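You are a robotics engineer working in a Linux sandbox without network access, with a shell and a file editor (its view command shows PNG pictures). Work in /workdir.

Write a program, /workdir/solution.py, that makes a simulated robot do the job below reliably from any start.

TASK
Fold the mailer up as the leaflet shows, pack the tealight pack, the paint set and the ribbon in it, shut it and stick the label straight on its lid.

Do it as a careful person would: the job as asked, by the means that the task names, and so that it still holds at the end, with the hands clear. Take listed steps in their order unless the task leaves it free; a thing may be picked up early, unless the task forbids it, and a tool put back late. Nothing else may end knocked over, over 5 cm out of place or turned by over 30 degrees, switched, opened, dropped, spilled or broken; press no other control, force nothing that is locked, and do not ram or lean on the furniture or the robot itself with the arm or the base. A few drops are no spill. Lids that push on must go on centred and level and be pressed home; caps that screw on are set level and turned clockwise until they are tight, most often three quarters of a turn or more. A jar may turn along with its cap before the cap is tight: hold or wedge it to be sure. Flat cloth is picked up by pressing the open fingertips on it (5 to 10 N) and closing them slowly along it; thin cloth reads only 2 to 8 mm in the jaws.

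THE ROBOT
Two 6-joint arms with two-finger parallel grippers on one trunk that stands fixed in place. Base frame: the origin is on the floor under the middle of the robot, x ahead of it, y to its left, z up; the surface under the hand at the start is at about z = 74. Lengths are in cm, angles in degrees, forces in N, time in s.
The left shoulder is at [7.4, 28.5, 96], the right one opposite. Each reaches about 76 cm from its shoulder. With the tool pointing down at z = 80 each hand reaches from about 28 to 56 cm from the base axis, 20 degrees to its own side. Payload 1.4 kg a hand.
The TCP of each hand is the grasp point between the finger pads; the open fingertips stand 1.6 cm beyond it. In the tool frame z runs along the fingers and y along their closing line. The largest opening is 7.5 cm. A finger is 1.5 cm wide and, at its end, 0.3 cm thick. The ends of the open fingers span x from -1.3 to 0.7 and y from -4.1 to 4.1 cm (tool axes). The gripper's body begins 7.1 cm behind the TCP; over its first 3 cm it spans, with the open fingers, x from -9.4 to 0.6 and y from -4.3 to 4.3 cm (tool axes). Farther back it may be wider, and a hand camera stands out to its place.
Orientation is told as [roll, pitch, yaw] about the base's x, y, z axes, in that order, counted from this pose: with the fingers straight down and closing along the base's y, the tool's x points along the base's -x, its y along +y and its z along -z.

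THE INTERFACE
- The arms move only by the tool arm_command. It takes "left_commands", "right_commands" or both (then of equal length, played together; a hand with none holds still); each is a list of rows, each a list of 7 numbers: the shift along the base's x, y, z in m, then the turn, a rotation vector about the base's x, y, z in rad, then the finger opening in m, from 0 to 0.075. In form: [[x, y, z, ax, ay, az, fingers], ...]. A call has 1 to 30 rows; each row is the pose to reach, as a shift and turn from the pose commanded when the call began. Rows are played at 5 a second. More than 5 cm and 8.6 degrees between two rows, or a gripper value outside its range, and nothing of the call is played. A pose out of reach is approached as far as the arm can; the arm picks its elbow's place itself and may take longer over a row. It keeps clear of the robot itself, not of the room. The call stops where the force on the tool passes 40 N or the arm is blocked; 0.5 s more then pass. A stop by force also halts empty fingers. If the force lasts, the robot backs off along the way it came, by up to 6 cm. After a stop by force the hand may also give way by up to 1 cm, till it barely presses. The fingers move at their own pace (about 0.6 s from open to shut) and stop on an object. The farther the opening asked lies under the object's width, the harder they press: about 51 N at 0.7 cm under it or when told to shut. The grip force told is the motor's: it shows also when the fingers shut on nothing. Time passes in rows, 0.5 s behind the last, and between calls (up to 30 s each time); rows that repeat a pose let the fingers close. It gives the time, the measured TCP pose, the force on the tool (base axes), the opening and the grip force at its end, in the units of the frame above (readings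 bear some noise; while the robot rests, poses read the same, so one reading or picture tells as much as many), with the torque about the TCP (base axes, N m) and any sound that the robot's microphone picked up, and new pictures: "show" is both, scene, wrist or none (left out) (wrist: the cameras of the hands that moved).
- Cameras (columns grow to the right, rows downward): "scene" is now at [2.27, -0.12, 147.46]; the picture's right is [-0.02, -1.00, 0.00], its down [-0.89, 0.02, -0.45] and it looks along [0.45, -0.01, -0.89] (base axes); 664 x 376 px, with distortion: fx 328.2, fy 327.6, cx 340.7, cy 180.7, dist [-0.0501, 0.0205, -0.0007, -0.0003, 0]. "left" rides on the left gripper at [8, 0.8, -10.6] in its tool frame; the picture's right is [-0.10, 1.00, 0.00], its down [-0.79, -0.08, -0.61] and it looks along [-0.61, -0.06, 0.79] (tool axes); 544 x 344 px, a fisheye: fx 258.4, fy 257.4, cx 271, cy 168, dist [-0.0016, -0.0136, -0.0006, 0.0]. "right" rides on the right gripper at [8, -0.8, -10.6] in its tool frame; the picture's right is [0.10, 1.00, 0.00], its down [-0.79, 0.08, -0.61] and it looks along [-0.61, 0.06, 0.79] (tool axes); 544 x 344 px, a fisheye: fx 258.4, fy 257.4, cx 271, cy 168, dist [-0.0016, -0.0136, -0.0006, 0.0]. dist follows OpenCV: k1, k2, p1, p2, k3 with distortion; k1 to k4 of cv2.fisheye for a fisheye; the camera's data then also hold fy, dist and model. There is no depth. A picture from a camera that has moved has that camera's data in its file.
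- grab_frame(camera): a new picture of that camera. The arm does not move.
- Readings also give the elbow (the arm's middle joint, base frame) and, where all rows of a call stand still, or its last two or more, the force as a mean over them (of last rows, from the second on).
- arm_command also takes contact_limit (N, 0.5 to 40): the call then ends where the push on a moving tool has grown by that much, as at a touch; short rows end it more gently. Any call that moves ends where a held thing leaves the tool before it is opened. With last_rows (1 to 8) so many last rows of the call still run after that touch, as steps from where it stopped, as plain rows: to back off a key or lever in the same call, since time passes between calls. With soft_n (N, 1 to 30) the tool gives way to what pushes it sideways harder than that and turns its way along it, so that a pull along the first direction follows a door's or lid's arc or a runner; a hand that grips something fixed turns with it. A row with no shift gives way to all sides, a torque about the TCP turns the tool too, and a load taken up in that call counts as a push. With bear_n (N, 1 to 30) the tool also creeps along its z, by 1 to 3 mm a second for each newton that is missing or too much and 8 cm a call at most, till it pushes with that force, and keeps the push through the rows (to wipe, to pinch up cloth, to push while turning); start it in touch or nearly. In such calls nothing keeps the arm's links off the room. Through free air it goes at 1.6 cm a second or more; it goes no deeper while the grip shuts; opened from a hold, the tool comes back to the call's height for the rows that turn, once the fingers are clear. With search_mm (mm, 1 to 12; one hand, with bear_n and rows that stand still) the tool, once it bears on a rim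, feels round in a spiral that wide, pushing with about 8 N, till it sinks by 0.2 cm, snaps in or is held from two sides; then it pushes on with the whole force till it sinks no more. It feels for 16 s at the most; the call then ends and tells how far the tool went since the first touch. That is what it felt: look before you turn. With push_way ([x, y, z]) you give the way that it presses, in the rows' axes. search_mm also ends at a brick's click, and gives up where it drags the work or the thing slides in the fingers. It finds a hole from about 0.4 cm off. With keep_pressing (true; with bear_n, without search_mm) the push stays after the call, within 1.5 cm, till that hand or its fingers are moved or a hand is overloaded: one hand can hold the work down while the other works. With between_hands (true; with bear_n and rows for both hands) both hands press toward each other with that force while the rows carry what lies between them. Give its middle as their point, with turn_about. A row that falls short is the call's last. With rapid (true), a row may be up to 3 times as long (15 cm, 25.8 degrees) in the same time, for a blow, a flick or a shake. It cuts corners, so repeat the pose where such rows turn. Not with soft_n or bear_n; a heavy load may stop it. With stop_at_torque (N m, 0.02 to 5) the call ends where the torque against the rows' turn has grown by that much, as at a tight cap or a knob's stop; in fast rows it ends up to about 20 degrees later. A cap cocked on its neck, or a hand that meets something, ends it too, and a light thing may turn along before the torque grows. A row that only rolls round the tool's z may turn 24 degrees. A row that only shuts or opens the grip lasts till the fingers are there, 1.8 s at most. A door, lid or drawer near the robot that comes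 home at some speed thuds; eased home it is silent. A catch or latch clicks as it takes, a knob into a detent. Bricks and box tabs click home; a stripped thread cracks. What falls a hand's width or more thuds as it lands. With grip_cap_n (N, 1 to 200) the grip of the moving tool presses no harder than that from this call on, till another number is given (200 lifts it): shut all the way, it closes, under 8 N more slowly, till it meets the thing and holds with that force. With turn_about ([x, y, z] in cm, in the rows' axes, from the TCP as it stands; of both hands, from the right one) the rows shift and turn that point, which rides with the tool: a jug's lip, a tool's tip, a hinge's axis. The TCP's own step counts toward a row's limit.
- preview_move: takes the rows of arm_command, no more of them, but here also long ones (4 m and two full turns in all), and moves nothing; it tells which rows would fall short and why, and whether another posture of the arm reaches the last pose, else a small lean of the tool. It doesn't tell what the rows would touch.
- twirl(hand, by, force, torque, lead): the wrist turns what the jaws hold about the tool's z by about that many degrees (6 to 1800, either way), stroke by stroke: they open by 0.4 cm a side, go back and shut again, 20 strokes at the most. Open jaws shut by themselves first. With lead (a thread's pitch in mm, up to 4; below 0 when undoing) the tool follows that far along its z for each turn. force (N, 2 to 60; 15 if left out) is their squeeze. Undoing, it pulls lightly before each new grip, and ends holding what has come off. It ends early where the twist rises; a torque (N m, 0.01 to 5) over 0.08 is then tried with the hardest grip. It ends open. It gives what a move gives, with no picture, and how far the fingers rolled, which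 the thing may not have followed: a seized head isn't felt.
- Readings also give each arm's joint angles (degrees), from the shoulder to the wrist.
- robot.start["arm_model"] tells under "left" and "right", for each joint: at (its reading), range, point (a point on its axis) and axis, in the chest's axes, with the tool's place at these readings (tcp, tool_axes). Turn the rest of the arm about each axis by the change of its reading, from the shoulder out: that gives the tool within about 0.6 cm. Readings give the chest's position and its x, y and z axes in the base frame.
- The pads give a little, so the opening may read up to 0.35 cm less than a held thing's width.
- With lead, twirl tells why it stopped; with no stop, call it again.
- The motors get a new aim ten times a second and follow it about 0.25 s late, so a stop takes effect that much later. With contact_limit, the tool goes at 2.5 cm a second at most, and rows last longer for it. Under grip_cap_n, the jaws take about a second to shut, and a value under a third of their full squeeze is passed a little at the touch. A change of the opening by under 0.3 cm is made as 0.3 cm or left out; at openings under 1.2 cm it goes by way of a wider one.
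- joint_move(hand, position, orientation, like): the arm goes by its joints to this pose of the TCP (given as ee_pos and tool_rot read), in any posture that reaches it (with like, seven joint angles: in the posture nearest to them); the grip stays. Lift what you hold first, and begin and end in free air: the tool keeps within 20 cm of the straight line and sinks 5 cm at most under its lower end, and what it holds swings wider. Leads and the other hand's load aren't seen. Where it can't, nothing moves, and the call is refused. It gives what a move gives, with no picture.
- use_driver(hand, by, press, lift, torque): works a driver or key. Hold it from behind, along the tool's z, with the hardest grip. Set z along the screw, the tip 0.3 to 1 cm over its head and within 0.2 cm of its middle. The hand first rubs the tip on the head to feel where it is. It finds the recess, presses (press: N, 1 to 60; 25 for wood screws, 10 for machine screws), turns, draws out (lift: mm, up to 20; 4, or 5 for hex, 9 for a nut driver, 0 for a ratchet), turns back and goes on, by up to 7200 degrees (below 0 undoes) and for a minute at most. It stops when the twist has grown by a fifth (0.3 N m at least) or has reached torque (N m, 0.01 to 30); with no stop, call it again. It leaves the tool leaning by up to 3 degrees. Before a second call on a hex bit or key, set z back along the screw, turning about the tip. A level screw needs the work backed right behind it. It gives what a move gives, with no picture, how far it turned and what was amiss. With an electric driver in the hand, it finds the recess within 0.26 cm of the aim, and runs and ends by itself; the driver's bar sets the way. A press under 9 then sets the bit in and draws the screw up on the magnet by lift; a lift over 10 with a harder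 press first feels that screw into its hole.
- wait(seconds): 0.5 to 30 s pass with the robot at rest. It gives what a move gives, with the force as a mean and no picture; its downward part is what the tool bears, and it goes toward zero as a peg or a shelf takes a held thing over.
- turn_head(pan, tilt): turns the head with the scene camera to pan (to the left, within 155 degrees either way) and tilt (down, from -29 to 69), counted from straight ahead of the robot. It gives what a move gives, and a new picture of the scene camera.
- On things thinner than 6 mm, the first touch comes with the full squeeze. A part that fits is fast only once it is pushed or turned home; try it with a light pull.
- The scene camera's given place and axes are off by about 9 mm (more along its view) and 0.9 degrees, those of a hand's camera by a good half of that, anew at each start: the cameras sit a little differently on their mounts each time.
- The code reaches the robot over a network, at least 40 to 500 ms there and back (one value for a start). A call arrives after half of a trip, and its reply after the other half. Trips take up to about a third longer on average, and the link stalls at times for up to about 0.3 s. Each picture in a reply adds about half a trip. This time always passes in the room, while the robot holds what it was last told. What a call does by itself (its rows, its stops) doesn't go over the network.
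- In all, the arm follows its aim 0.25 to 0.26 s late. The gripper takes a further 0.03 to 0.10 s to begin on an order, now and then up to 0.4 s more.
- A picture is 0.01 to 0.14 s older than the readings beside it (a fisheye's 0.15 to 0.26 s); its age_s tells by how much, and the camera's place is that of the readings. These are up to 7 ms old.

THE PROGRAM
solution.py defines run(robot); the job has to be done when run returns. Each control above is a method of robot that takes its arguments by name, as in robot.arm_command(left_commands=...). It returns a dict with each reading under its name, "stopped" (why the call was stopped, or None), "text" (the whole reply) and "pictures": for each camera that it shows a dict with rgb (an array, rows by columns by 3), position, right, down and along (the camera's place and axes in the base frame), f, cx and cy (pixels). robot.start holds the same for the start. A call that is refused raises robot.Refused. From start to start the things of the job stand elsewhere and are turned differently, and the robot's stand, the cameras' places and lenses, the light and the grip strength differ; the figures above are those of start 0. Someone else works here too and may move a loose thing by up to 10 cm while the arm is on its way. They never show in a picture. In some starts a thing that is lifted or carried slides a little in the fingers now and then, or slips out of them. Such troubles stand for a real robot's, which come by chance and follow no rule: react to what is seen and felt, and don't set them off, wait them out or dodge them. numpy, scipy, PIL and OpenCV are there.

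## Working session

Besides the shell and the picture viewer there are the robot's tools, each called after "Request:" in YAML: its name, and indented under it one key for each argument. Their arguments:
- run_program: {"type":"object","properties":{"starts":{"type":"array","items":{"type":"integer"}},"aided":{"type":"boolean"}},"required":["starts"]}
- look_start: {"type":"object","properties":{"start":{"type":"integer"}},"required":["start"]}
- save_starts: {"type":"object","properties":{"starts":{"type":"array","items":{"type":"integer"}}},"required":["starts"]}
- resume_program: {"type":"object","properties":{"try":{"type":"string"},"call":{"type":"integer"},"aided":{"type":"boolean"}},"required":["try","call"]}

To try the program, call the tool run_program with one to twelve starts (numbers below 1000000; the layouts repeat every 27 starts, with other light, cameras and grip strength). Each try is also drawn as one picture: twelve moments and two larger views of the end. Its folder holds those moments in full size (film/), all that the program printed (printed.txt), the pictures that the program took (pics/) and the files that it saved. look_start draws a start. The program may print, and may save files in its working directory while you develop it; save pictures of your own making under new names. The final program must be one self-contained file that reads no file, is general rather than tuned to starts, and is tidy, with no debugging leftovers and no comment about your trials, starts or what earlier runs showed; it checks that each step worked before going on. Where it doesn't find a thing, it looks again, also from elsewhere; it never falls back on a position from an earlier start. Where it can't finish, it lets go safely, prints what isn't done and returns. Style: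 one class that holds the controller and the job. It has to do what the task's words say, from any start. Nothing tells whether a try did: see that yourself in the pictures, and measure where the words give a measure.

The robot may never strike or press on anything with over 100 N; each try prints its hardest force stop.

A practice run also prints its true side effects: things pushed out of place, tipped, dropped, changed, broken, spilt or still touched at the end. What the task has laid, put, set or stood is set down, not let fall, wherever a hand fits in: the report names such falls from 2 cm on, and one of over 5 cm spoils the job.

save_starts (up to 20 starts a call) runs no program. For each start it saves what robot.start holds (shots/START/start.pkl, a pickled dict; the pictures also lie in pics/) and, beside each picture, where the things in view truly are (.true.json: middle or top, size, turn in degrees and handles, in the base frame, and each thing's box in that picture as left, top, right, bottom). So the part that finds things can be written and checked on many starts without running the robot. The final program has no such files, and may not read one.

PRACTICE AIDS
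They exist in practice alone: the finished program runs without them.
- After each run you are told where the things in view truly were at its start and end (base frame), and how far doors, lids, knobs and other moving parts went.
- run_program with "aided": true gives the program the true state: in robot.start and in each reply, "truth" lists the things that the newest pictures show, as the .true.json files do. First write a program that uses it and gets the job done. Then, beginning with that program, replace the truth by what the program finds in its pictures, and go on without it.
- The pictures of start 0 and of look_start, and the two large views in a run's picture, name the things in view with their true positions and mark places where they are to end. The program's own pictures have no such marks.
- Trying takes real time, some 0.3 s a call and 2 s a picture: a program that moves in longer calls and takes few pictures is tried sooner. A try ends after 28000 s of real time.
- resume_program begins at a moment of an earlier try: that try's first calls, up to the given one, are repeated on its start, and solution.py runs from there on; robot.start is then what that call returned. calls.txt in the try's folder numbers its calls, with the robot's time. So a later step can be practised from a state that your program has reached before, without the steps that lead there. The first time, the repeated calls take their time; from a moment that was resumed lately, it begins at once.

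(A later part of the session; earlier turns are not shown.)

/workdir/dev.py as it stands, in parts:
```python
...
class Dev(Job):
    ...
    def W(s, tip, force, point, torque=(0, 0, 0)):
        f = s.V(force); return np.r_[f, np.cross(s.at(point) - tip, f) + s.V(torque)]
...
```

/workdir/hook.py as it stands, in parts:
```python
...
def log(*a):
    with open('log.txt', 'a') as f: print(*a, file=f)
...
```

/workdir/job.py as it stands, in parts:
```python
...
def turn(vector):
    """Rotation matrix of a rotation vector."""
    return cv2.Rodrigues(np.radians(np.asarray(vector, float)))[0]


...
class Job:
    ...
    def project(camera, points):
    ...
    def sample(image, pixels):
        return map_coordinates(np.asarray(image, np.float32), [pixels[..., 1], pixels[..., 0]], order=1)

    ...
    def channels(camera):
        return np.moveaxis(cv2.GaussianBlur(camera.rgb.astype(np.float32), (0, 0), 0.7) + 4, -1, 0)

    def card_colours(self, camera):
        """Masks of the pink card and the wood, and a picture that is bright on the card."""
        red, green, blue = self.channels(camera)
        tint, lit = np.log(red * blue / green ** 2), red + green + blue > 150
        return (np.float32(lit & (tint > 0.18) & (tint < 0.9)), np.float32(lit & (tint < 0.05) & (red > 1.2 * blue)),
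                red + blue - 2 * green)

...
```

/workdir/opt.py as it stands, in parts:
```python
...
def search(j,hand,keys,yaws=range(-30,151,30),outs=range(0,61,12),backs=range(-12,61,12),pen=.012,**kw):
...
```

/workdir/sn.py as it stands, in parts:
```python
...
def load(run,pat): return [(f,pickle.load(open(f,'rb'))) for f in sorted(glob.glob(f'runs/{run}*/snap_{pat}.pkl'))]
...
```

```bash
cd /workdir && sed -n 1,45p src/7_label.py; cat f.sh lg.sh sm.sh; ./f.sh 110:80 lw 40 200
```

```text
    # ---------------------------------------------------------------- the label

    def peel_label(self):
        """Pinches the corner that stands out of the feeder and peels the label off; gives its slip, or None."""
        found, corner = self.seek("left", "label", FEEDER), np.array([-2.4, 3.1, 0])

        def go(path, **more):
            self.move(frame=lambda hand: np.r_[found.centre[:2], found.yaw], **more,
                      left=[{**goal, "tip": goal["tip"] + (found.centre[2] - TABLE) * UP} for goal in path])

        def peel(angle, force):
            return waypoint([-1.1 - 1.3 * cos(angle), corner[1], 1.3 * sin(angle)], label_grip(angle), step=0.7,
                            push=force * np.array([-cos(angle), 0, sin(angle)]))

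        near = waypoint(corner + [-6, 2, 5], label_grip(30), 2.4)
        for _ in range(3):
            go([{**near, "free": True}], step=3.5, rest=2)
            last, found = found, self.find_thing(self.look("left"), "label", FEEDER)
            if not found:
                return None
            if np.linalg.norm(found.centre - last.centre) < 1.5:
                break
        frame = [*found.centre[:2], found.yaw]
        pinches = [waypoint(corner, label_grip(dip), 2.4) for dip in range(12, 31, 3)]
        pinch = next((goal for goal in pinches
                      if self.margin("left", self.placed(beside(goal, [-3, 0, FEEDER]), frame)) > 0.5), pinches[-1])
        go([beside(pinch, [-3, 0, 0])], rest=2)
        self.settle("left")
        for back in (0, 0.4, 0.8):
            go([beside(pinch, [-back, 0, 0], step=0.7)], rest=2)
            self.settle("left")
            self.move(left=dict(grip=0), rest=4, grip_cap_n=200)
            if self.width("left") < 0.2:
                break
            self.move(left=dict(grip=2.4), rest=3)
        else:
            go([beside(pinch, [-3, 0, 0]), near])
            return None
        go([peel(30, 1), peel(45, 2)])
        for force in (3, 5, 7, 9):
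            go([peel(65, force)], rest=3)
            if self.where("left")[2] > found.centre[2] + 2.1:
                break
        go([waypoint(corner + [1, 0, 8], label_grip(65), step=0.7), waypoint(corner + [-3, -6, 12], label_grip(65))])
        return self.label_slip()
#!/bin/sh
# f.sh RUN:START step [lines] [width]: the log of a step, without the letting go
./lg.sh $1 0 99999 ${4:-150} | sed -n "/^== $2 /,\$p" | grep -v 'let_go:\|choose_place\|    place' | sed "s/'\(work\|move\|play\|run\|add_rows\|leg\|<lambda>\|<genexpr>\):[0-9]*',\? \?//g" | head -${3:-40}
#!/bin/sh
# lg.sh RUN [from-call] [to-call] [width]: log between calls; RUN is a prefix, or 087:14 for a start
d=$(ls -d runs/$(echo $1 | sed 's/:\(.*\)/_start\1/')  runs/$1* 2>/dev/null | head -1)
awk -v n=${2:-40} -v m=${3:-9999} '/^\[/{c=substr($1,2)+0} c>=n && c<=m {print}' $d/log.txt | cut -c1-${4:-170}
#!/bin/sh
# sm.sh RUN... : state at the last step and the failure
for r in "$@"; do for d in runs/$r*; do echo "## $d"; grep '^==' $d/log.txt | tail -1 | cut -c1-210; grep -h 'FAILED\|TROUBLE\|stopped' $d/log.txt | sed "s/'\(work\|move\|play\|run\|add_rows\|leg\|<lambda>\|<genexpr>\):[0-9]*',\? \?//g" | cut -c1-260; done; done
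== lw call 542 t=555 cpu=22 [39.51 -6.16 -0.27] rfe=90 ri=91 rt=89 ro=90 F=89 li=88 lt=92 rbe=90 lbe=90 lo=90 B=91 L=-14 lfe=90
[548] fold_wing:1433   | d[-0.0,0.1,-0] L[-3.0,28.1,17.1]F[0,1,1]g0.0/44 R[-2.8,-28.2,17.0]F[1,0,0]g0.0/43
[550] fold_wing:1434   | d[-0.0,0.1,-0] R[-7.4,-2.0,9.3]F[1,1,1]g5.0/0
    fit 2 moved [0.05 0.17 0.17] err [0.07 0.09 0.23] {'lid': -15} 172 0
[553] fold_wing:1435  F=90 B=90 | d[-0.2,0.0,-0] R[-5.8,-1.9,3.6]F[-2,-1,2]g0.2/57
[555] fold_wing:1438   | d[-0.1,0.1,-0] R[-5.8,-2.0,3.4]F[-2,0,12]g0.2/58
[558] fold_wing:1440  lw=-5 | d[0.2,-0.4,-2] L[10.5,13.4,12.1]F[-1,7,2]g2.0/0
[560] fold_wing:1442  lw=30 | d[0.2,-0.5,-2] L[5.4,13.2,12.2]F[2,2,2]g3.0/0
[562] fold_wing:1442  lw=59 | d[0.2,-0.5,-2] L[4.3,11.7,12.0]F[2,1,1]g5.0/0
[564] fold_wing:1442  lw=29 | d[0.2,-0.5,-2] L[3.6,9.7,12.2]F[-1,0,0]g6.5/0
[566] fold_wing:1442  L=-8 | d[0.2,-0.5,-2] L[4.3,8.0,12.7]F[-2,0,0]g6.2/0
[568] fold_wing:1442  L=-6 | d[0.2,-0.5,-2] L[5.4,6.4,13.1]F[-3,1,1]g4.8/0
[570] fold_wing:1443  lw=6 L=6 T=-2 | d[0.3,-0.5,-2] L[5.4,6.3,13.0]F[-1,4,3]g0.2/57
[572] fold_wing:1444  lw=19 | d[0.3,-0.5,-2] L[5.3,15.0,11.7]F[1,-1,-1]g6.5/0
[574] fold_wing:1445  L=-2 | d[0.3,-0.5,-2] R[-7.3,-2.0,9.4]F[-1,0,0]g5.0/0
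[576] fold_wing:1446   | d[0.3,-0.5,-2] L[-3.2,28.0,17.1]F[0,-1,0]g0.0/44 R[-2.9,-28.2,17.0]F[0,0,-1]g0.0/43
    fit 2 moved [ 0.25 -0.6  -1.9 ] err [ 0.   -0.15  0.02] {'lid': -4} 234 44
    is_bent left_wing False
    fit 2 moved [ 0.01 -0.   -0.03] err [ 0.01 -0.15 -0.01] {} 240 44
[584] fold_wing:1433   | d[-0.0,0.2,0] L[-3.9,28.1,17.2]F[1,-1,2]g0.0/44 R[-1.9,-28.2,17.0]F[0,0,0]g0.0/44
[586] fold_wing:1434   | d[-0.0,0.2,0] R[-7.5,-1.9,9.3]F[-1,0,1]g5.0/0
    fit 2 moved [0.04 0.17 0.22] err [0.05 0.02 0.21] {'lid': -4} 137 42
[589] fold_wing:1435   | d[0.0,0.1,0] R[-5.6,-1.9,3.4]F[-2,1,-1]g0.2/56
[591] fold_wing:1438   | d[0.0,0.1,0] R[-5.7,-2.0,3.3]F[0,1,10]g0.2/56
    fit 2 moved [0.17 0.1  0.5 ] err [0.12 0.02 0.14] {} 172 39
[594] fold_wing:1440   | d[-0.1,-0.0,-0] L[9.1,11.4,12.2]F[-1,0,1]g2.1/0
[596] fold_wing:1442  lw=40 | d[-0.1,-0.0,-0] L[4.4,12.3,11.4]F[0,-1,0]g2.9/0
[598] fold_wing:1442  lw=57 | d[-0.1,-0.0,-0] L[4.2,11.8,11.5]F[2,1,-1]g5.0/0
[600] fold_wing:1442  lw=82 | d[-0.1,-0.0,-0] L[4.2,10.2,11.8]F[-1,2,-1]g6.5/0
[602] fold_wing:1442  lw=105 L=-4 | d[-0.1,-0.0,-0] L[4.4,8.2,12.3]F[-2,2,0]g6.2/0
[604] fold_wing:1442  lw=123 L=-6 rt=88 | d[-0.0,-0.1,-1] L[5.2,6.7,12.6]F[-2,2,0]g4.8/0
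[606] fold_wing:1443  lw=172 L=6 | d[-0.0,-0.2,-1] L[5.1,6.6,12.5]F[-2,5,3]g0.5/57
[608] fold_wing:1444  lw=73 | d[-0.0,-0.2,-1] L[5.3,15.0,11.7]F[2,0,0]g6.6/0
[610] fold_wing:1445  L=-5 | d[-0.0,-0.2,-1] R[-7.1,-2.0,9.4]F[0,-1,0]g5.0/0
[612] fold_wing:1446   | d[-0.0,-0.2,-1] L[-3.6,27.9,17.2]F[0,0,-1]g0.0/44 R[-2.3,-28.2,16.9]F[0,1,0]g0.0/39
    fit 2 moved [ 0.07 -0.27 -0.21] err [ 0.09 -0.06  0.5 ] {'lid': -8} 256 21
    is_bent left_wing True
== tuck call 614 t=618 cpu=24 [40.09 -6.53 -1.57] rfe=90 ri=91 rt=88 ro=90 F=90 li=88 lt=92 rbe=90 lbe=90 lw=73 lo=90 B=90 L=-5 lfe=90
    fit 2 moved [0.01 0.03 0.01] err [ 0.1  -0.02  0.51] {} 239 20
[620] fold_tuck:1491   | d[-0.1,0.0,-1] L[-3.7,28.1,17.1]F[1,-1,0]g0.0/44 R[-2.2,-28.2,17.0]F[1,0,0]g0.0/44
```

```bash
cd /workdir && for d in runs/110_*; do echo $d; grep -h 'fold_wing:144[234]\|is_bent.*wing' $d/log.txt | sed 's/| d\[[^ ]*//; s/fold_wing://' | cut -c1-100; done 2>/dev/null | head -90; ./f.sh 110:80 tuck 30 170
```

```text
runs/110_start56
[556] 1442  lw=31  L[5.3,13.0,12.1]F[2,2,1]g3.0/0
[558] 1442  lw=57  L[4.5,11.8,12.1]F[0,1,1]g5.0/0
[560] 1442  lw=26  L[3.8,9.7,12.4]F[-1,0,0]g6.5/0
[562] 1442  F=91 L=-8  L[4.5,7.8,13.1]F[-1,1,1]g6.2/0
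[564] 1442    L[5.7,6.2,13.4]F[-1,1,0]g4.8/0
[566] 1443  lw=6 L=6 T=-4  L[5.4,6.3,13.1]F[-2,4,4]g0.2/54
[568] 1444  lw=19  L[5.3,14.9,11.6]F[1,0,-1]g6.5/0
    is_bent left_wing False
[592] 1442  lw=42  L[4.3,12.4,11.2]F[2,-1,0]g3.0/0
[594] 1442  lw=57  L[4.1,11.9,11.4]F[2,2,-1]g5.0/0
[596] 1442  lw=79  L[4.5,10.2,12.4]F[-1,2,0]g6.4/0
[598] 1442  lw=100  L[4.7,8.2,12.7]F[0,1,1]g6.5/0
[600] 1442  lw=118 L=-6  L[5.6,6.9,13.0]F[-2,4,1]g4.8/1
[602] 1443  lw=172 L=6  L[5.2,6.7,12.8]F[-2,5,4]g0.4/54
[604] 1444  lw=93  L[5.4,15.0,11.8]F[2,-1,0]g6.6/0
    is_bent left_wing True
[678] 1442  rw=16  R[5.1,-12.1,11.8]F[4,1,0]g3.0/0
[680] 1442  rw=27  R[5.0,-11.9,12.0]F[4,-1,-1]g5.0/0
[682] 1442  rw=57  R[5.0,-11.0,11.9]F[1,-3,-1]g6.5/0
[684] 1442  rw=102  R[4.6,-8.7,11.9]F[-1,-2,0]g6.2/0
[686] 1442  rw=126 L=-4  R[4.7,-6.8,12.1]F[-2,-1,0]g4.8/0
[688] 1443  rw=172 L=4  R[4.7,-6.6,12.0]F[-3,-2,3]g0.5/54
[690] 1444  rw=91  R[5.2,-14.9,11.6]F[-1,1,0]g6.5/0
    is_bent right_wing True
runs/110_start63
[598] 1442  lw=27  L[5.3,12.2,11.8]F[2,0,0]g3.0/0
[600] 1442  lw=34  L[5.4,12.1,12.0]F[3,2,0]g5.0/0
[602] 1442  lw=71  L[5.2,10.7,12.0]F[-1,4,0]g6.5/0
[604] 1442  lw=103 L=-4  L[4.9,8.5,12.0]F[-2,2,0]g6.2/0
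[606] 1442  lw=127 L=-7  L[5.5,6.8,12.4]F[-2,2,0]g4.8/1
[608] 1443  lw=172 L=6  L[5.1,6.6,12.3]F[-1,5,3]g0.5/54
[610] 1444  lw=93  L[6.0,14.9,12.1]F[0,1,0]g6.5/0
    is_bent left_wing True
[680] 1442  rw=21  tilt2 R[5.0,-12.2,11.9]F[2,0,0]g3.0/0
[682] 1442  rw=30  tilt2 R[5.1,-12.1,12.1]F[3,-1,0]g5.0/0
[684] 1442  rw=63  R[4.8,-10.9,11.9]F[-1,-3,0]g6.4/0
[686] 1442  rw=101 L=0  R[4.3,-8.5,11.9]F[-2,-1,1]g6.5/0
[688] 1442  rw=125 L=-3  R[4.8,-6.8,12.2]F[-2,-2,0]g4.8/0
[690] 1443  rw=172 L=4  R[4.9,-6.7,12.1]F[-2,-6,4]g0.5/54
[692] 1444  rw=94  R[5.3,-14.9,11.6]F[-1,0,0]g6.5/0
    is_bent right_wing True
runs/110_start64
[620] 1442  lw=36  L[5.1,12.5,12.4]F[2,0,1]g3.0/0
[622] 1442  lw=58  L[4.3,11.5,12.4]F[2,1,0]g5.0/0
[624] 1442  lw=36  L[3.6,9.3,12.4]F[-1,1,0]g6.5/0
[626] 1442  L=-7  L[4.1,7.4,12.9]F[0,1,0]g6.2/0
[628] 1442  L=-5  L[5.4,5.9,13.3]F[-1,1,0]g4.8/0
[630] 1443  lw=6 L=6 T=-1  L[5.4,5.9,13.2]F[0,3,3]g0.2/57
[632] 1444  lw=21  L[5.3,14.5,12.2]F[0,0,-1]g6.6/0
    is_bent left_wing False
[656] 1442  lw=48  L[4.1,11.9,11.9]F[1,0,-1]g3.0/0
[658] 1442  F=91 lw=60  L[4.0,11.5,12.0]F[2,0,-1]g5.0/0
[660] 1442  lw=83  L[4.1,9.8,12.3]F[-1,3,0]g6.5/0
[662] 1442  lw=102 L=-4  L[4.4,7.8,12.6]F[-1,2,0]g6.2/0
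[664] 1442  lw=110 L=-7  L[5.4,6.9,12.7]F[0,4,0]g4.8/0
[666] 1443  lw=172 L=6  L[5.7,6.9,12.9]F[-2,7,4]g0.3/57
[668] 1444  lw=95  L[5.3,14.6,12.2]F[0,0,-1]g6.5/0
    is_bent left_wing True
[738] 1442  rw=22  R[5.3,-12.4,12.0]F[3,0,0]g3.0/0
[740] 1442  rw=37  R[5.2,-12.1,12.1]F[2,-1,0]g5.0/0
[742] 1442  rw=72  R[4.7,-10.7,11.9]F[0,-3,0]g6.5/0
[744] 1442  rw=102  R[4.4,-8.5,11.9]F[-3,0,0]g6.2/0
[746] 1442  rw=124 L=-3  R[4.8,-6.6,12.2]F[-2,-1,1]g4.8/1
[748] 1443  rw=172 L=5  R[5.1,-6.3,12.2]F[-2,0,3]g0.5/57
[750] 1444  rw=93  R[5.3,-15.0,11.5]F[-1,1,0]g6.5/0
    is_bent right_wing True
runs/110_start67
runs/110_start68
runs/110_start70
runs/110_start73
runs/110_start76
runs/110_start78
runs/110_start80
[560] 1442  lw=30  L[5.4,13.2,12.2]F[2,2,2]g3.0/0
[562] 1442  lw=59  L[4.3,11.7,12.0]F[2,1,1]g5.0/0
[564] 1442  lw=29  L[3.6,9.7,12.2]F[-1,0,0]g6.5/0
[566] 1442  L=-8  L[4.3,8.0,12.7]F[-2,0,0]g6.2/0
[568] 1442  L=-6  L[5.4,6.4,13.1]F[-3,1,1]g4.8/0
[570] 1443  lw=6 L=6 T=-2  L[5.4,6.3,13.0]F[-1,4,3]g0.2/57
[572] 1444  lw=19  L[5.3,15.0,11.7]F[1,-1,-1]g6.5/0
    is_bent left_wing False
[596] 1442  lw=40  L[4.4,12.3,11.4]F[0,-1,0]g2.9/0
[598] 1442  lw=57  L[4.2,11.8,11.5]F[2,1,-1]g5.0/0
[600] 1442  lw=82  L[4.2,10.2,11.8]F[-1,2,-1]g6.5/0
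[602] 1442  lw=105 L=-4  L[4.4,8.2,12.3]F[-2,2,0]g6.2/0
[604] 1442  lw=123 L=-6 rt=88  L[5.2,6.7,12.6]F[-2,2,0]g4.8/0
[606] 1443  lw=172 L=6  L[5.1,6.6,12.5]F[-2,5,3]g0.5/57
[608] 1444  lw=73  L[5.3,15.0,11.7]F[2,0,0]g6.6/0
    is_bent left_wing True
== tuck call 614 t=618 cpu=24 [40.09 -6.53 -1.57] rfe=90 ri=91 rt=88 ro=90 F=90 li=88 lt=92 rbe=90 lbe=90 lw=73 lo=90 B=90 L=-5 lfe=90
    fit 2 moved [0.01 0.03 0.01] err [ 0.1  -0.02  0.51] {} 239 20
[620] fold_tuck:1491   | d[-0.1,0.0,-1] L[-3.7,28.1,17.1]F[1,-1,0]g0.0/44 R[-2.2,-28.2,17.0]F[1,0,0]g0.0/44
[622] fold_tuck:1494   | d[-0.1,0.0,-1] R[6.4,-18.3,10.9]F[-1,2,0]g7.0/0
    fit 2 moved [ 0.01 -0.02  0.05] err [ 0.11 -0.05  0.56] {'lid': -8} 248 21
[625] fold_tuck:1495  L=4 | d[0.1,-0.1,-1] R[5.2,-7.2,11.0]F[1,-1,0]g0.2/57
[627] fold_tuck:1496   | d[0.1,0.0,-1] R[5.1,-7.3,10.7]F[0,0,4]g0.2/57
    fit 2 moved [0.18 0.07 0.74] err [0.09 0.03 1.3 ] {} 155 7
[630] bend_tuck:1461  T=4 | d[-0.1,-0.0,-1] L[7.4,0.1,22.0]F[3,-1,1]g3.9/0
[632] bend_tuck:1468  rw=0 T=13 L=6 | d[-0.1,-0.1,-0] L[5.7,-0.1,22.1]F[5,0,1]g3.9/0 R[4.9,-7.5,10.7]F[-3,-2,4]g0.2/57
[634] bend_tuck:1468  T=16 | d[-0.1,-0.1,-0] L[5.4,-0.1,22.1]F[5,0,2]g3.9/0 R[4.8,-7.5,10.7]F[-4,-2,4]g0.2/56
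[636] bend_tuck:1468  T=23 | d[-0.1,-0.1,-0] L[4.8,-0.1,21.8]F[4,0,3]g3.9/0 R[4.8,-7.5,10.7]F[-4,-1,5]g0.2/57
[638] bend_tuck:1468  T=32 | d[-0.1,-0.1,-0] L[4.0,-0.1,21.4]F[4,2,3]g3.9/0 R[4.9,-7.5,10.7]F[-3,-1,4]g0.2/57
[640] bend_tuck:1468  T=35 | d[-0.1,-0.1,-0] L[3.7,-0.1,21.3]F[3,0,4]g3.9/0 R[4.8,-7.5,10.7]F[-2,-1,5]g0.2/57
[642] bend_tuck:1468   | d[-0.1,-0.1,-0] L[3.8,-0.1,21.2]F[2,2,5]g4.2/0 R[4.8,-7.5,10.7]F[-3,-1,4]g0.2/57
[644] bend_tuck:1468  T=41 | d[-0.1,-0.1,-0] L[3.6,-0.0,21.0]F[2,1,6]g4.2/0 R[4.9,-7.5,10.7]F[-2,-1,3]g0.2/58
[646] bend_tuck:1468  T=63 | d[-0.1,-0.1,-0] L[2.9,-0.0,19.6]F[2,0,4]g4.2/0 R[4.9,-7.5,10.7]F[-4,-1,5]g0.2/57
[648] bend_tuck:1468  T=89 | d[-0.1,-0.1,-0] L[1.6,0.1,17.5]F[-2,1,6]g4.7/0 R[4.8,-7.5,10.7]F[-1,-1,4]g0.2/57
[650] bend_tuck:1468  T=119 | d[-0.1,-0.1,-0] L[2.9,0.6,14.6]F[-1,-1,2]g5.0/0 R[4.8,-7.4,10.7]F[1,-1,4]g0.2/57
[652] bend_tuck:1477  T=149 | d[-0.2,-0.1,-0] L[3.8,0.4,13.8]F[-1,1,4]g2.5/2
[654] bend_tuck:1479  T=92 L=4 | d[-0.2,-0.1,-0] L[3.2,-0.0,17.5]F[0,0,0]g5.5/0
[656] bend_tuck:1481  T=82 | d[-0.2,-0.1,-1] L[4.1,12.1,22.9]F[0,-1,0]g6.5/0 R[4.7,-7.4,10.7]F[-2,-1,6]g0.2/57
[658] fold_tuck:1501  L=-1 | d[-0.2,-0.0,-1] R[5.0,-7.4,10.5]F[0,0,0]g5.0/0
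[660] fold_tuck:1502   | d[-0.2,-0.0,-1] R[5.3,-16.2,11.1]F[0,0,0]g5.0/0
== rw call 660 t=663 cpu=25 [40.28 -6.45 -0.77] rfe=90 ri=91 rt=88 ro=90 F=90 li=88 lt=92 rbe=90 lbe=90 lw=73 lo=90 B=91 lfe=90 T=82
    fit 2 moved [-0.01  0.05  0.93] err [0.18 0.08 1.66] {} 150 64
[666] fold_wing:1433   | d[-0.2,-0.1,-2] L[-2.8,28.1,17.2]F[1,0,0]g0.0/41 R[-3.1,-28.2,17.0]F[1,-2,0]g0.0/44
[668] fold_wing:1434   | d[-0.2,-0.1,-2] L[-7.6,1.9,9.4]F[-2,1,0]g5.0/0
    fit 2 moved [-0.13 -0.18 -2.13] err [ 0.05 -0.1  -0.47] {'lid': -3} 145 0
[671] fold_wing:1435   | d[-0.2,-0.0,-0] L[-5.7,2.2,3.4]F[0,1,0]g0.2/57
```

```bash
cd /workdir && cat ed.py; ./f.sh 110:80 shut 40 170
```

```text
import glob
def rep(old,new,count=1):
    hits=[p for p in sorted(glob.glob('/workdir/src/*.py')) if old in open(p).read()]
    assert len(hits)==1 and open(hits[0]).read().count(old)==count, (len(hits),old[:70])
    s=open(hits[0]).read(); open(hits[0],'w').write(s.replace(old,new))
def method(name,new):
    import re
    for p in sorted(glob.glob('/workdir/src/*.py')):
        s=open(p).read(); m=re.search(r'(    @staticmethod\n)?    def %s\(.*?\n(?=\n    (def |@|# ---)|\n*\Z)'%name,s,re.S)
        if m: open(p,'w').write(s[:m.start()]+(new.strip('\n')+'\n' if new else '')+s[m.end()+(0 if new else 1):]); return
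    raise KeyError(name)
== shut call 696 t=696 cpu=26 [39.8  -6.75 -3.45] rfe=90 ri=91 rt=88 ro=90 F=90 li=88 lt=92 rbe=90 lbe=90 lw=73 lo=90 B=89 L=5 lfe=90 T=81 rw=93
[698] lid_angle:631   | d[-0.1,0.2,0] L[-4.7,27.8,17.1]F[2,-1,0]g0.0/42
    fit 2 moved [-0.    0.   -0.04] err [ 0.1  -0.17 -0.27] {} 274 19
    lid_angle -5
[702] shut_lid:1522  L=0 | d[-0.1,0.2,0] L[4.7,13.2,19.8]F[-1,-1,-1]g6.5/0
    fit 2 moved [-0.04  0.03  0.14] err [ 0.06 -0.14 -0.13] {} 259 22
[705] shut_lid:1523  T=120 L=9 | d[-0.1,0.0,0] L[3.3,0.0,15.4]F[0,1,2]g3.4/0
[707] shut_lid:1527  T=128 L=20 | d[-0.2,0.1,1] L[1.1,-0.2,13.9]F[2,-1,4]g3.4/1
[709] shut_lid:1527   | d[-0.2,0.1,1] L[1.1,-0.2,13.8]F[3,0,3]g3.4/2
[711] shut_lid:1527   | d[-0.2,0.1,1] L[1.0,-0.2,13.8]F[2,0,5]g3.4/2
[713] shut_lid:1527   | d[-0.2,0.1,1] L[1.0,-0.1,13.7]F[1,0,5]g3.4/1
[715] shut_lid:1527  T=139 | d[-0.3,0.2,1] L[0.9,-0.3,12.9]F[2,0,4]g3.4/3
[717] shut_lid:1527   | d[-0.3,0.2,1] L[0.8,-0.3,12.9]F[3,0,6]g3.4/3
[719] shut_lid:1527   | d[-0.3,0.2,1] L[0.7,-0.2,12.6]F[2,-1,7]g3.4/3
[721] shut_lid:1527  L=22 lt=94 li=86 | d[-0.3,0.2,1] L[0.6,-0.2,12.4]F[3,-2,8]g3.4/4
[725] shut_lid:1527  T=150 | d[-2.7,0.7,6] L[-1.0,0.8,10.3]F[3,-1,8]g3.4/4 stopped in row 2 (left hand): the arm was blocked (hand on something outside); the command
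[727] shut_lid:1527  T=148 | d[-3.3,0.8,6] L[-1.1,0.7,10.2]F[2,1,5]g3.4/2
[729] shut_lid:1527  T=158 | d[-4.3,0.3,-0] L[-1.0,-0.1,10.3]F[1,1,9]g3.4/5
[731] shut_lid:1527   | d[-4.3,0.3,-0] L[-1.0,-0.1,10.2]F[2,0,10]g3.5/5
[733] shut_lid:1527   | d[-4.3,0.3,-0] L[-1.0,-0.1,10.1]F[1,2,12]g3.5/6
[735] shut_lid:1527   | d[-4.3,0.3,-0] L[-1.1,-0.0,9.9]F[0,3,15]g3.5/6
[737] shut_lid:1527   | d[-4.3,0.3,-0] L[-1.2,0.0,9.9]F[1,1,18]g3.5/7
[739] shut_lid:1527  T=164 | d[-4.4,0.3,-1] tilt2 L[-0.4,-0.2,10.9]F[3,2,11]g3.9/17
[741] shut_lid:1527   | d[-4.4,0.3,-1] tilt2 L[-0.4,-0.2,10.8]F[3,1,16]g3.9/17
[743] shut_lid:1527  T=166 lw=71 | d[-4.4,0.3,-1] L[-0.4,-0.1,10.5]F[4,3,17]g3.9/16
[747] shut_lid:1527  T=168 lw=73 | d[-3.6,-0.2,-3] tilt3 L[0.8,-0.5,11.6]F[0,0,3]g3.8/9 stopped in row 2 (left hand): the arm was blocked; the commanded pose is now the m
TROUBLE ['shut_lid:1527', 'drive:415', ] RuntimeError('a move was cut short: stopped in row 4 (left hand): the arm was blo
    relocated [39.76 -6.71 -3.35] {}
[767] lid_angle:631   | d[-3.3,7.3,-4] L[-4.4,27.9,17.2]F[2,1,0]g0.0/44
    fit none
    fit 12 moved [-3.73  7.14 -5.4 ] err [-0.47 -0.2  -1.48] {} 172 12
    lid_angle -5
[772] shut_lid:1522   | d[0.5,0.2,1] L[4.7,13.1,19.8]F[-1,0,0]g6.5/0
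    fit 2 moved [ 0.02  0.02 -0.12] err [-0.45 -0.18 -1.6 ] {} 185 12
[775] shut_lid:1523  T=129 L=7 | d[0.2,0.2,2] L[3.5,0.2,14.8]F[0,0,3]g3.3/1
[777] shut_lid:1527  T=132 L=21 | d[0.2,0.2,2] L[1.4,-0.1,13.6]F[2,0,2]g3.3/2
[779] shut_lid:1527  T=142 | d[-0.4,0.2,1] L[0.8,-0.4,12.5]F[1,0,4]g3.4/2
[781] shut_lid:1527   | d[-0.4,0.2,1] L[0.7,-0.4,12.4]F[2,-1,4]g3.4/2
[783] shut_lid:1527  T=146 | d[-1.2,0.5,4] L[0.1,0.0,11.9]F[3,-1,5]g3.4/2
[785] shut_lid:1527   | d[-1.2,0.5,4] L[0.0,0.1,11.8]F[2,0,6]g3.4/2
```

```bash
cd /workdir && ./f.sh 110:76 tea 24 200; ls runs/110_start76/snap_*right* | tail -12; cat t17.py
```

```text
== tea call 341 t=435 cpu=13 [39.33 -0.19 -1.88] ri=90 rt=91 ro=90 rfe=90 rbe=90 li=89 lt=90 rw=-3 lbe=90 lo=90 B=91 lfe=90 L=-13 F=89
[343] place_tray:1279   | d[-0.0,-0.0,1] L[-3.9,27.8,17.1]F[0,0,0]g0.0/44
[345] let_go_of_tray:1265   | d[-0.0,0.2,1] R[-0.6,-9.2,2.0]F[0,-1,0]g3.0/0
[347] let_go_of_tray:1266   | d[-0.0,0.2,1] R[-0.3,-9.1,10.0]F[1,0,-2]g3.0/0
    fit 2 moved [ 0.02  0.03 -0.17] err [ 0.07 -0.06 -0.06] {'lid': -14} 277 1
    filling 9.453868e-05 [('tealight pack', [26.3, -31.9, 1.9], 85.0, 0), ('paint set', [17.4, -30.9, 1.9], 78.0, 0), ('ribbon', [8.5, -29.9, 1.8], 82.0, 0)]
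[355] seek:750   | d[-0.1,0.1,0] R[-8.7,-41.9,22.5]F[0,0,-1]g7.5/0
[358] seek:762   | d[-0.1,0.1,0] R[11.7,-30.8,10.8]F[-2,-1,1]g7.5/0
[361] seek:762   | d[-0.1,0.1,0] R[21.3,-31.9,11.1]F[-1,1,0]g7.5/0
    fit 2 moved [ 0.01 -0.    0.1 ] err [ 0.07 -0.09  0.12] {'lid': -14} 272 1
    filling 0.0 [('tealight pack', [26.2, -32.0, 1.9], 85.0, 0), ('paint set', [17.3, -31.0, 1.9], 78.0, 0), ('ribbon', [8.4, -29.9, 1.8], 82.0, 0)]
[370] seek:750   | d[-0.1,0.1,-0] R[-8.5,-42.1,22.5]F[1,-1,0]g7.5/0
[373] seek:762   | d[-0.1,0.1,-0] R[11.6,-31.0,10.9]F[-2,0,-1]g7.5/0
[376] pick:1323   | d[-0.1,0.1,-0] R[17.3,-31.5,6.6]F[-2,1,0]g5.6/0
[385] pick:1331   | d[-0.1,0.1,-0] R[17.4,-31.4,1.8]F[0,-1,1]g5.6/0
[387] pick:1336   | d[-0.1,0.1,-0] R[17.4,-31.3,1.5]F[1,0,2]g3.1/13
[391] pick:1338   | d[-0.1,0.1,-0] R[17.7,-31.3,6.9]F[-1,1,-1]g0.0/6 stopped in row 7 (right hand): the held thing left the tool; the commanded pose is now the
[393] pack:1407   | d[-0.1,0.1,-0] R[17.7,-31.3,7.2]F[-1,1,0]g7.5/0
    fit 2 moved [-0.02 -0.    0.01] err [ 0.04 -0.08  0.08] {'lid': -14} 281 0
    filling 0.0 [('tealight pack', [26.3, -32.0, 1.9], 85.0, 0), ('paint set', [17.4, -31.5, 1.9], 80.0, 0), ('ribbon', [8.4, -29.9, 1.8], 82.0, 0)]
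[401] seek:750   | d[-0.0,0.1,-0] R[-8.1,-42.1,22.5]F[1,0,1]g7.5/0
[404] seek:762   | d[-0.0,0.1,-0] R[11.5,-31.9,11.4]F[-2,1,0]g7.5/0
[407] pick:1323   | d[-0.0,0.1,-0] R[18.2,-32.0,6.9]F[-1,1,0]g5.5/0
[416] pick:1331   | d[-0.0,0.1,-0] R[17.8,-31.9,1.8]F[0,-1,0]g5.5/0
runs/110_start76/snap_626_seek_right.pkl
runs/110_start76/snap_629_seek_right.pkl
runs/110_start76/snap_632_seek_right.pkl
runs/110_start76/snap_635_seek_right.pkl
runs/110_start76/snap_638_seek_right.pkl
runs/110_start76/snap_641_seek_right.pkl
runs/110_start76/snap_669_seek_right.pkl
runs/110_start76/snap_672_seek_right.pkl
runs/110_start76/snap_675_seek_right.pkl
runs/110_start76/snap_678_seek_right.pkl
runs/110_start76/snap_681_seek_right.pkl
runs/110_start76/snap_684_seek_right.pkl
import pickle,numpy as np,job,glob,sys
from job import *
class R: pass
r=R(); r.start=pickle.load(open('shots/0/start.pkl','rb')); j=Job(r)
np.set_printoptions(suppress=True,precision=1)
name=sys.argv[1]; ims=[]
for f in sum([sorted(glob.glob(g)) for g in sys.argv[2:]],[]):
    s=pickle.load(open(f,'rb')); j.box=s['box']; c=s['camera']; F=j.find_thing(c,name,BOARD); im=c.rgb[...,::-1].copy()
    t=[t for t in s['truth'] if t['name']==name]
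    print(f,F and (F.centre,round(F.yaw),round(F.score,2)),t and (np.array(t[0]['centre'])-np.r_[s['gauge'][:2],0],t[0]['yaw']))
    m=j.thing_mask(c,name); cv2.drawContours(im,cv2.findContours(m,cv2.RETR_LIST,1)[0],-1,(255,0,0),1)
    if F:
        for ring in j.corners(name): cv2.polylines(im,[np.int32(j.project(c,ring@F.rot.T+F.centre))],True,(0,255,0))
    ims.append(cv2.resize(im,(544,344)))
cv2.imwrite('view/a.png',np.hstack(ims[:4]))
```

```bash
cd /workdir && ./lg.sh 110:76 420 600 210 | grep -v 'let_go:\|choose_place\|    place\|fit 2\|put:' | cut -c1-200 | head -40
```

```text
[420] pick:1338   | d[-0.0,0.1,-0] R[17.6,-31.9,6.2]F[0,0,0]g3.1/13
[449] pack:1407   | d[-0.0,0.2,-0] R[-0.8,-22.9,10.2]F[1,0,0]g7.5/0
    filling 28.39341 [('tealight pack', [26.3, -32.0, 1.9], 85.0, 0), ('paint set', [0.3, -5.7, 1.3], -2.0, 0), ('ribbon', [8.4, -30.0, 1.8], 82.0, 0)]
    filling 28.606476 [('tealight pack', [26.2, -32.0, 1.9], 85.0, 0), ('paint set', [0.2, -5.7, 1.3], -2.0, 0), ('ribbon', [8.4, -30.0, 1.8], 82.0, 0)]
[463] seek:750   | d[-0.1,0.1,-0] R[-8.3,-42.2,22.2]F[0,0,0]g7.5/0
[466] seek:762   | d[-0.1,0.1,-0] R[2.0,-30.2,10.8]F[-1,-1,0]g7.5/0
[469] pick:1323   | d[-0.1,0.1,-0] R[8.2,-30.1,6.6]F[2,0,0]g7.5/0
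[476] pick:1331   | d[-0.1,0.1,-0] R[8.3,-29.9,1.7]F[0,-1,0]g7.5/0
[478] pick:1336   | d[-0.1,0.1,-0] R[8.3,-29.9,1.7]F[-1,1,1]g5.1/14
[480] pick:1338   | d[-0.1,0.1,-0] R[8.5,-29.9,6.5]F[0,0,-1]g5.1/14
[511] pack:1407   | d[-0.1,0.0,0] R[-1.1,-22.8,10.4]F[1,1,-1]g7.5/0
    filling 45.82617 [('tealight pack', [26.1, -32.0, 1.9], 85.0, 0), ('paint set', [0.2, -5.8, 1.3], -1.0, 0), ('ribbon', [-0.2, -0.7, 1.2], 81.0, 0)]
    filling 45.92495 [('tealight pack', [26.3, -32.0, 1.9], 85.0, 0), ('paint set', [0.3, -5.8, 1.3], -1.0, 0), ('ribbon', [-0.2, -0.8, 1.2], 81.0, 0)]
[525] seek:750   | d[-0.1,0.1,-0] R[-8.3,-42.1,21.7]F[-1,0,0]g7.5/0
[528] seek:762   | d[-0.1,0.1,-0] R[0.2,-26.5,11.3]F[0,0,1]g7.5/0
[531] seek:762   | d[-0.1,0.1,-0] R[22.7,-30.5,11.3]F[-2,1,0]g7.5/0
[534] slide_thing:1312   | d[-0.1,0.1,-0] R[26.7,-32.1,6.4]F[-2,0,0]g2.5/0
[542] slide_thing:1314   | d[-0.1,0.1,-0] R[17.5,-32.2,1.5]F[3,0,1]g2.5/0
[544] slide_thing:1315   | d[-0.1,0.1,-0] R[19.0,-32.2,7.8]F[1,1,-1]g2.5/0
    filling 46.085663 [('tealight pack', [22.9, -31.9, 3.0], 85.0, 90), ('paint set', [0.3, -5.8, 1.3], -1.0, 0), ('ribbon', [-0.2, -0.8, 1.2], 81.0, 0)]
[552] seek:750   | d[-0.1,0.0,-0] R[-8.3,-42.2,22.4]F[0,0,0]g7.5/0
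[555] seek:762   | d[-0.1,0.0,-0] R[22.4,-33.6,11.0]F[-2,0,0]g7.5/0
[558] seek:762   | d[-0.1,0.0,-0] R[23.5,-30.3,11.2]F[2,0,-1]g7.5/0
[561] slide_thing:1312   | d[-0.1,0.0,-0] R[28.2,-31.2,6.1]F[-3,1,0]g2.5/0
[569] slide_thing:1314   | d[-0.1,0.0,-0] R[18.2,-31.2,1.5]F[3,0,1]g2.5/0
[571] slide_thing:1315   | d[-0.1,0.0,-0] R[20.4,-31.1,8.5]F[0,0,0]g2.5/0
    filling 46.318855 [('tealight pack', [13.2, -31.9, 1.9], 89.0, 180), ('paint set', [0.3, -5.8, 1.3], -1.0, 0), ('ribbon', [-0.1, -0.7, 1.2], 81.0, 0)]
[579] seek:750   | d[-0.1,0.1,-0] R[-8.8,-42.0,22.4]F[0,0,1]g7.5/0
[582] seek:762   | d[-0.1,0.1,-0] R[0.1,-26.4,10.9]F[-1,-1,0]g7.5/0
[585] seek:762   | d[-0.1,0.1,-0] R[17.3,-27.6,11.0]F[-3,0,0]g7.5/0
[588] seek:762   | d[-0.1,0.1,-0] R[15.8,-45.9,11.3]F[2,0,0]g7.5/0
[591] seek:762   | d[-0.1,0.1,-0] R[-1.6,-47.2,11.3]F[1,0,0]g7.5/0
[594] seek:762   | d[-0.1,0.1,-0] R[-10.3,-34.8,11.2]F[0,-1,0]g7.5/0
[597] seek:762   | d[-0.1,0.1,-0] R[7.6,-36.7,10.9]F[-3,0,0]g7.5/0
TROUBLE ['pack:1401', 'seek:769'] RuntimeError('the tealight pack was not found')
```

```bash
cd /workdir && ./f.sh 110:67 tea 400 210 | grep -v 'fit 2\|put:' | awk '/slide_thing|TROUBLE|FAILED/{print} /filling/{last=$0} END{print last}' | cut -c1-200 | head -20; ./f.sh 110:73 tea 24 200 | grep -v 'fit 2'; cat t14.py
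```

```text
[516] slide_thing:1312   | d[0.0,0.2,0] R[35.3,-42.9,6.1]F[0,0,0]g2.5/0
[524] slide_thing:1314   | d[0.0,0.2,0] R[30.1,-41.6,1.7]F[2,0,5]g2.5/0
[526] slide_thing:1315   | d[0.0,0.2,0] R[31.2,-41.8,8.2]F[0,0,0]g2.5/0
[549] slide_thing:1312   | d[-0.0,0.2,0] R[35.4,-42.9,5.9]F[3,0,1]g2.5/0
[555] slide_thing:1314   | d[-0.0,0.2,0] R[29.9,-41.7,1.7]F[2,0,4]g2.5/0
[557] slide_thing:1315   | d[-0.0,0.2,0] R[31.0,-41.8,8.1]F[0,0,0]g2.5/0
[580] slide_thing:1312   | d[0.0,0.2,0] R[35.4,-42.7,6.0]F[3,-1,0]g2.5/0
[588] slide_thing:1314   | d[0.0,0.2,0] R[29.9,-41.5,1.7]F[0,0,4]g2.5/0
[590] slide_thing:1315   | d[0.0,0.2,0] R[30.8,-41.7,7.5]F[0,0,-1]g2.5/0
[613] slide_thing:1312   | d[0.0,0.2,0] R[35.1,-42.8,5.5]F[-1,0,1]g2.5/0
[621] slide_thing:1314   | d[0.0,0.2,0] R[29.9,-41.5,1.7]F[2,0,4]g2.5/0
[623] slide_thing:1315   | d[0.0,0.2,0] R[30.9,-41.6,7.7]F[0,1,-1]g2.5/0
TROUBLE ['pack:1400'] RuntimeError("the ribbon didn't get into the mailer")
[666] slide_thing:1312   | d[0.0,0.2,0] R[35.5,-42.5,5.4]F[3,-2,0]g2.5/0
[674] slide_thing:1314   | d[0.0,0.2,0] R[30.1,-41.6,1.7]F[1,0,4]g2.5/0
[676] slide_thing:1315   | d[0.0,0.2,0] R[31.4,-41.9,8.0]F[-1,0,-1]g2.5/0
[696] slide_thing:1312   | d[0.0,0.2,0] R[35.4,-42.9,6.4]F[0,0,1]g2.5/0
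[702] slide_thing:1314   | d[0.0,0.2,0] R[29.9,-42.1,1.7]F[2,1,4]g2.5/0
[704] slide_thing:1315   | d[0.0,0.2,0] R[31.1,-42.3,7.7]F[0,0,-1]g2.5/0
[724] slide_thing:1312   | d[-0.0,0.2,0] R[35.0,-43.2,5.6]F[-2,0,0]g2.5/0
== tea call 467 t=590 cpu=18 [38.8  -8.45 -2.98] ri=89 rfe=90 rt=92 ro=90 rbe=90 F=88 rw=-4 lbe=90 lo=90 lt=90 B=91 li=89 L=-14 lfe=90
[469] place_tray:1279  F=89 | d[-0.0,0.0,1] L[-4.6,28.4,17.0]F[0,0,0]g0.0/43
[471] let_go_of_tray:1265   | d[-0.0,0.0,1] R[-0.3,-9.3,2.0]F[-1,-1,0]g3.0/0
[473] let_go_of_tray:1266   | d[-0.0,0.0,1] R[-0.2,-9.2,10.0]F[0,0,0]g3.0/0
[479] hold_tray:1247   | d[-0.0,-0.1,0] R[0.2,-9.2,9.3]F[1,0,0]g3.0/0
[482] hold_tray:1248   | d[-0.0,-0.2,-0] R[-0.1,-9.3,2.3]F[-1,0,2]g3.0/0
[484] hold_tray:1249   | d[-0.0,0.2,-1] R[-0.2,-9.4,2.2]F[-1,0,0]g0.8/58
[487] hold_tray:1257   | d[-0.3,-0.2,1] R[-0.2,-9.8,2.6]F[0,0,0]g0.8/58
[489] hold_tray:1257   | d[-0.2,-0.2,-1] R[-0.5,-9.8,2.5]F[-1,0,0]g0.8/58
[497] hold_tray:1257   | d[-0.4,0.1,-0] R[-0.6,-9.5,2.1]F[-3,-2,8]g0.8/58
[500] hold_tray:1258   | d[-0.1,-0.2,0] R[-0.1,-9.8,2.1]F[-2,-1,10]g0.8/58
[502] let_go_of_tray:1265   | d[-0.1,-0.2,0] R[0.1,-9.9,2.2]F[-1,0,0]g3.0/0
[504] let_go_of_tray:1266   | d[-0.1,-0.2,0] R[0.3,-9.7,10.2]F[0,0,-2]g3.0/0
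[506] place_tray:1285   | d[-0.1,-0.2,0] R[-9.4,-36.5,21.7]F[0,-1,0]g7.5/0
    filling 0.0011306682 [('tealight pack', [-8.4, -43.0, 1.9], -56.0, 0), ('paint set', [-0.7, -38.3, 1.9], -63.0, 0), ('ribbon', [7.0, -33.6, 1.8], -59.0, 0)]
[510] seek:750   | d[-0.1,-0.1,-0] R[-9.5,-36.4,21.8]F[0,0,-1]g7.5/0
[513] seek:762   | d[-0.1,-0.1,-0] R[6.5,-54.6,11.1]F[-2,2,1]g7.5/0
[516] seek:762   | d[-0.1,-0.1,-0] R[-6.1,-35.8,11.1]F[0,-2,0]g7.5/0
[519] seek:762   | d[-0.1,-0.1,-0] R[1.0,-31.9,10.7]F[-1,0,1]g7.5/0
[522] seek:762   | d[-0.1,-0.1,-0] R[0.1,-20.4,11.2]F[1,-1,0]g7.5/0
import pickle,numpy as np,job
from job import *
from lay import truth
class R: pass
r=R(); r.start=pickle.load(open('shots/0/start.pkl','rb')); j=Job(r)
for n in range(27):
    T=truth(n); out=[]
    for k in PLACES:
        if k not in T: out.append('-'); continue
        t=T[k]; f=SimpleNamespace(centre=np.array(t['centre']),yaw=(t['yaw']+90)%180-90)
        g=j.grasp(k,f); d=np.hypot(f.centre[0]-6,f.centre[1]+30)
        if g:
            G=g[0]; q=j.ik(j.arms['right'],G['tip'],G['rot'])[0]; P=j.fk(j.arms['right'],q)[2]
            cam=G['tip']+G['rot']@[8,-.8,-12.2]
            out.append(f"{k[:3]} d{d:.0f} b{g[1]} m{j.margin('right',G):.1f} cam{cam[0]:.0f} wr{P[3][0]:.0f}")
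        else: out.append(f"{k[:3]} d{d:.0f} NONE yaw{f.yaw:.0f}")
    print(n,' | '.join(out))
```

```bash
cd /workdir && ls runs/110_start73/snap_5[0-3]*seek*; python3 t17.py 'tealight pack' 'runs/110_start73/snap_51[0-9]_seek*'
```

```text
runs/110_start73/snap_511_seek_scene.pkl
runs/110_start73/snap_514_seek_right.pkl
runs/110_start73/snap_517_seek_right.pkl
runs/110_start73/snap_520_seek_right.pkl
runs/110_start73/snap_523_seek_right.pkl
runs/110_start73/snap_526_seek_right.pkl
runs/110_start73/snap_529_seek_right.pkl
runs/110_start73/snap_532_seek_right.pkl
runs/110_start73/snap_535_seek_right.pkl
runs/110_start73/snap_538_seek_right.pkl
runs/110_start73/snap_511_seek_scene.pkl (array([ 50.4, -64.1,  75.9]), 1, np.float64(0.53)) (array([ 31.1, -48.8,  75.9]), -56.0)
runs/110_start73/snap_514_seek_right.pkl None (array([ 31.1, -48.8,  75.9]), -56.0)
runs/110_start73/snap_517_seek_right.pkl None (array([ 31.1, -48.8,  75.9]), -56.0)
```

View /workdir/view/a.png

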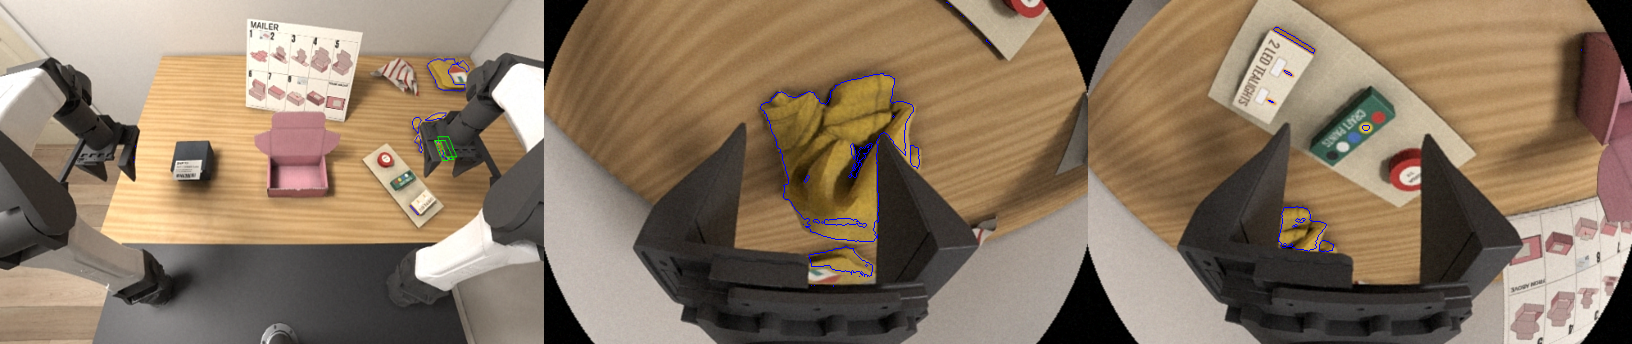

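```bash
cd /workdir && cat > t19.py <<'E'
import pickle,numpy as np,job,glob,sys,re
from job import *
class R: pass
r=R(); r.start=pickle.load(open('shots/0/start.pkl','rb')); j=Job(r)
np.set_printoptions(suppress=True,precision=2,linewidth=160)
seen=set()
for f in sorted(glob.glob('runs/*/snap_*_seek_*.pkl')+glob.glob('runs/*/snap_*_pick_*.pkl'),reverse=True):
    key=(re.search(r'start(\d+)',f)[1],f.split('_')[-1])
    if key in seen or 'left' in f: continue
    s=pickle.load(open(f,'rb')); c=s['camera']; t=[t for t in s['truth'] if t['name']=='tealight pack']
    if not t or t[0]['tilt']>5 or abs(t[0]['centre'][2]-75.9)>.3: continue
    ce=np.array(t[0]['centre'])-np.r_[s['gauge'][:2],0]; Rz=turn([0,0,t[0]['yaw']])
    top=j.project(c,ce+np.mgrid[-3:3.1:.25,-1.5:1.6:.25,1:2].reshape(3,-1).T@Rz.T)
    ring=j.project(c,ce+np.array([(a,b,-1) for a in np.arange(-4,4.1,.5) for b in (-3.4,3.4)]+[(a,b,-1) for a in (-5.3,5.3) for b in np.arange(-2,2.1,.5)])@Rz.T)
    if top.min()<0 or top[:,1].max()>300: continue
    ch=j.channels(c); wood=j.card_colours(c)[1]>0
    T=np.array([j.sample(k,top) for k in ch]).T; B=np.array([j.sample(k,ring) for k in ch]).T
    T=np.median(T[T[:,1]>=np.median(T[:,1])],0); B=np.median(B[B[:,2]>=np.median(B[:,2])],0); W=np.median(ch[:,wood],1)
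    if T[1]<100: continue
    seen.add(key); w=lambda c: np.log(c[2]/c[0])
    print(key[0],key[1][:5],T.astype(int),B.astype(int),W.astype(int),'%.2f %.2f | %.2f %.2f | blue %.2f'%(w(T),w(B),w(T)-w(W),w(B)-w(W),T[2]/B[2]))
E
python3 t19.py
```

```text
80 right [226 212 186] [188 173 144] [159 127  87] -0.19 -0.26 | 0.41 0.34 | blue 1.29
76 right [232 209 179] [205 179 147] [171 138 101] -0.26 -0.33 | 0.27 0.20 | blue 1.22
76 scene [243 232 203] [213 198 166] [179 149 106] -0.18 -0.25 | 0.34 0.27 | blue 1.23
73 right [227 216 196] [189 175 150] [170 136  94] -0.15 -0.23 | 0.44 0.35 | blue 1.30
73 scene [256 242 215] [210 193 161] [195 159 119] -0.17 -0.26 | 0.32 0.23 | blue 1.33
67 right [258 244 213] [218 196 160] [198 162 120] -0.19 -0.31 | 0.31 0.19 | blue 1.33
67 scene [232 217 190] [218 198 167] [165 137 105] -0.20 -0.27 | 0.25 0.18 | blue 1.14
64 right [251 247 232] [221 215 199] [177 145 103] -0.08 -0.11 | 0.46 0.44 | blue 1.17
64 scene [256 247 226] [220 205 179] [197 164 125] -0.13 -0.20 | 0.33 0.25 | blue 1.26
63 right [234 220 195] [209 192 163] [177 142  95] -0.18 -0.25 | 0.43 0.37 | blue 1.19
63 scene [245 234 213] [220 206 183] [174 143 102] -0.14 -0.18 | 0.39 0.34 | blue 1.16
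56 right [235 224 202] [197 181 155] [158 131  93] -0.15 -0.24 | 0.38 0.29 | blue 1.30
56 scene [226 217 198] [210 198 171] [165 138 103] -0.13 -0.20 | 0.34 0.27 | blue 1.16
22 right [245 238 222] [221 211 192] [169 140  98] -0.10 -0.14 | 0.44 0.40 | blue 1.16
22 scene [237 231 218] [206 196 180] [176 148 112] -0.08 -0.13 | 0.37 0.32 | blue 1.21
7 right [227 217 195] [203 191 163] [171 138  95] -0.15 -0.22 | 0.43 0.36 | blue 1.19
7 scene [214 202 182] [190 177 155] [163 134  98] -0.16 -0.20 | 0.35 0.31 | blue 1.17
25 right [246 237 224] [181 165 140] [168 134  95] -0.09 -0.25 | 0.47 0.31 | blue 1.60
25 scene [219 211 189] [193 182 159] [163 135  96] -0.15 -0.19 | 0.38 0.34 | blue 1.19
10 right [248 229 199] [216 194 161] [180 144  99] -0.22 -0.29 | 0.38 0.30 | blue 1.24
10 scene [238 228 205] [205 191 167] [182 151 110] -0.15 -0.21 | 0.35 0.29 | blue 1.23
14 right [245 239 223] [192 181 158] [176 150 117] -0.09 -0.20 | 0.31 0.21 | blue 1.41
14 scene [228 217 195] [182 170 145] [166 135  97] -0.15 -0.23 | 0.38 0.30 | blue 1.34
5 right [232 219 198] [207 188 159] [166 134  93] -0.16 -0.26 | 0.42 0.32 | blue 1.24
5 scene [237 224 199] [199 183 152] [170 141 102] -0.17 -0.27 | 0.33 0.24 | blue 1.30
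```

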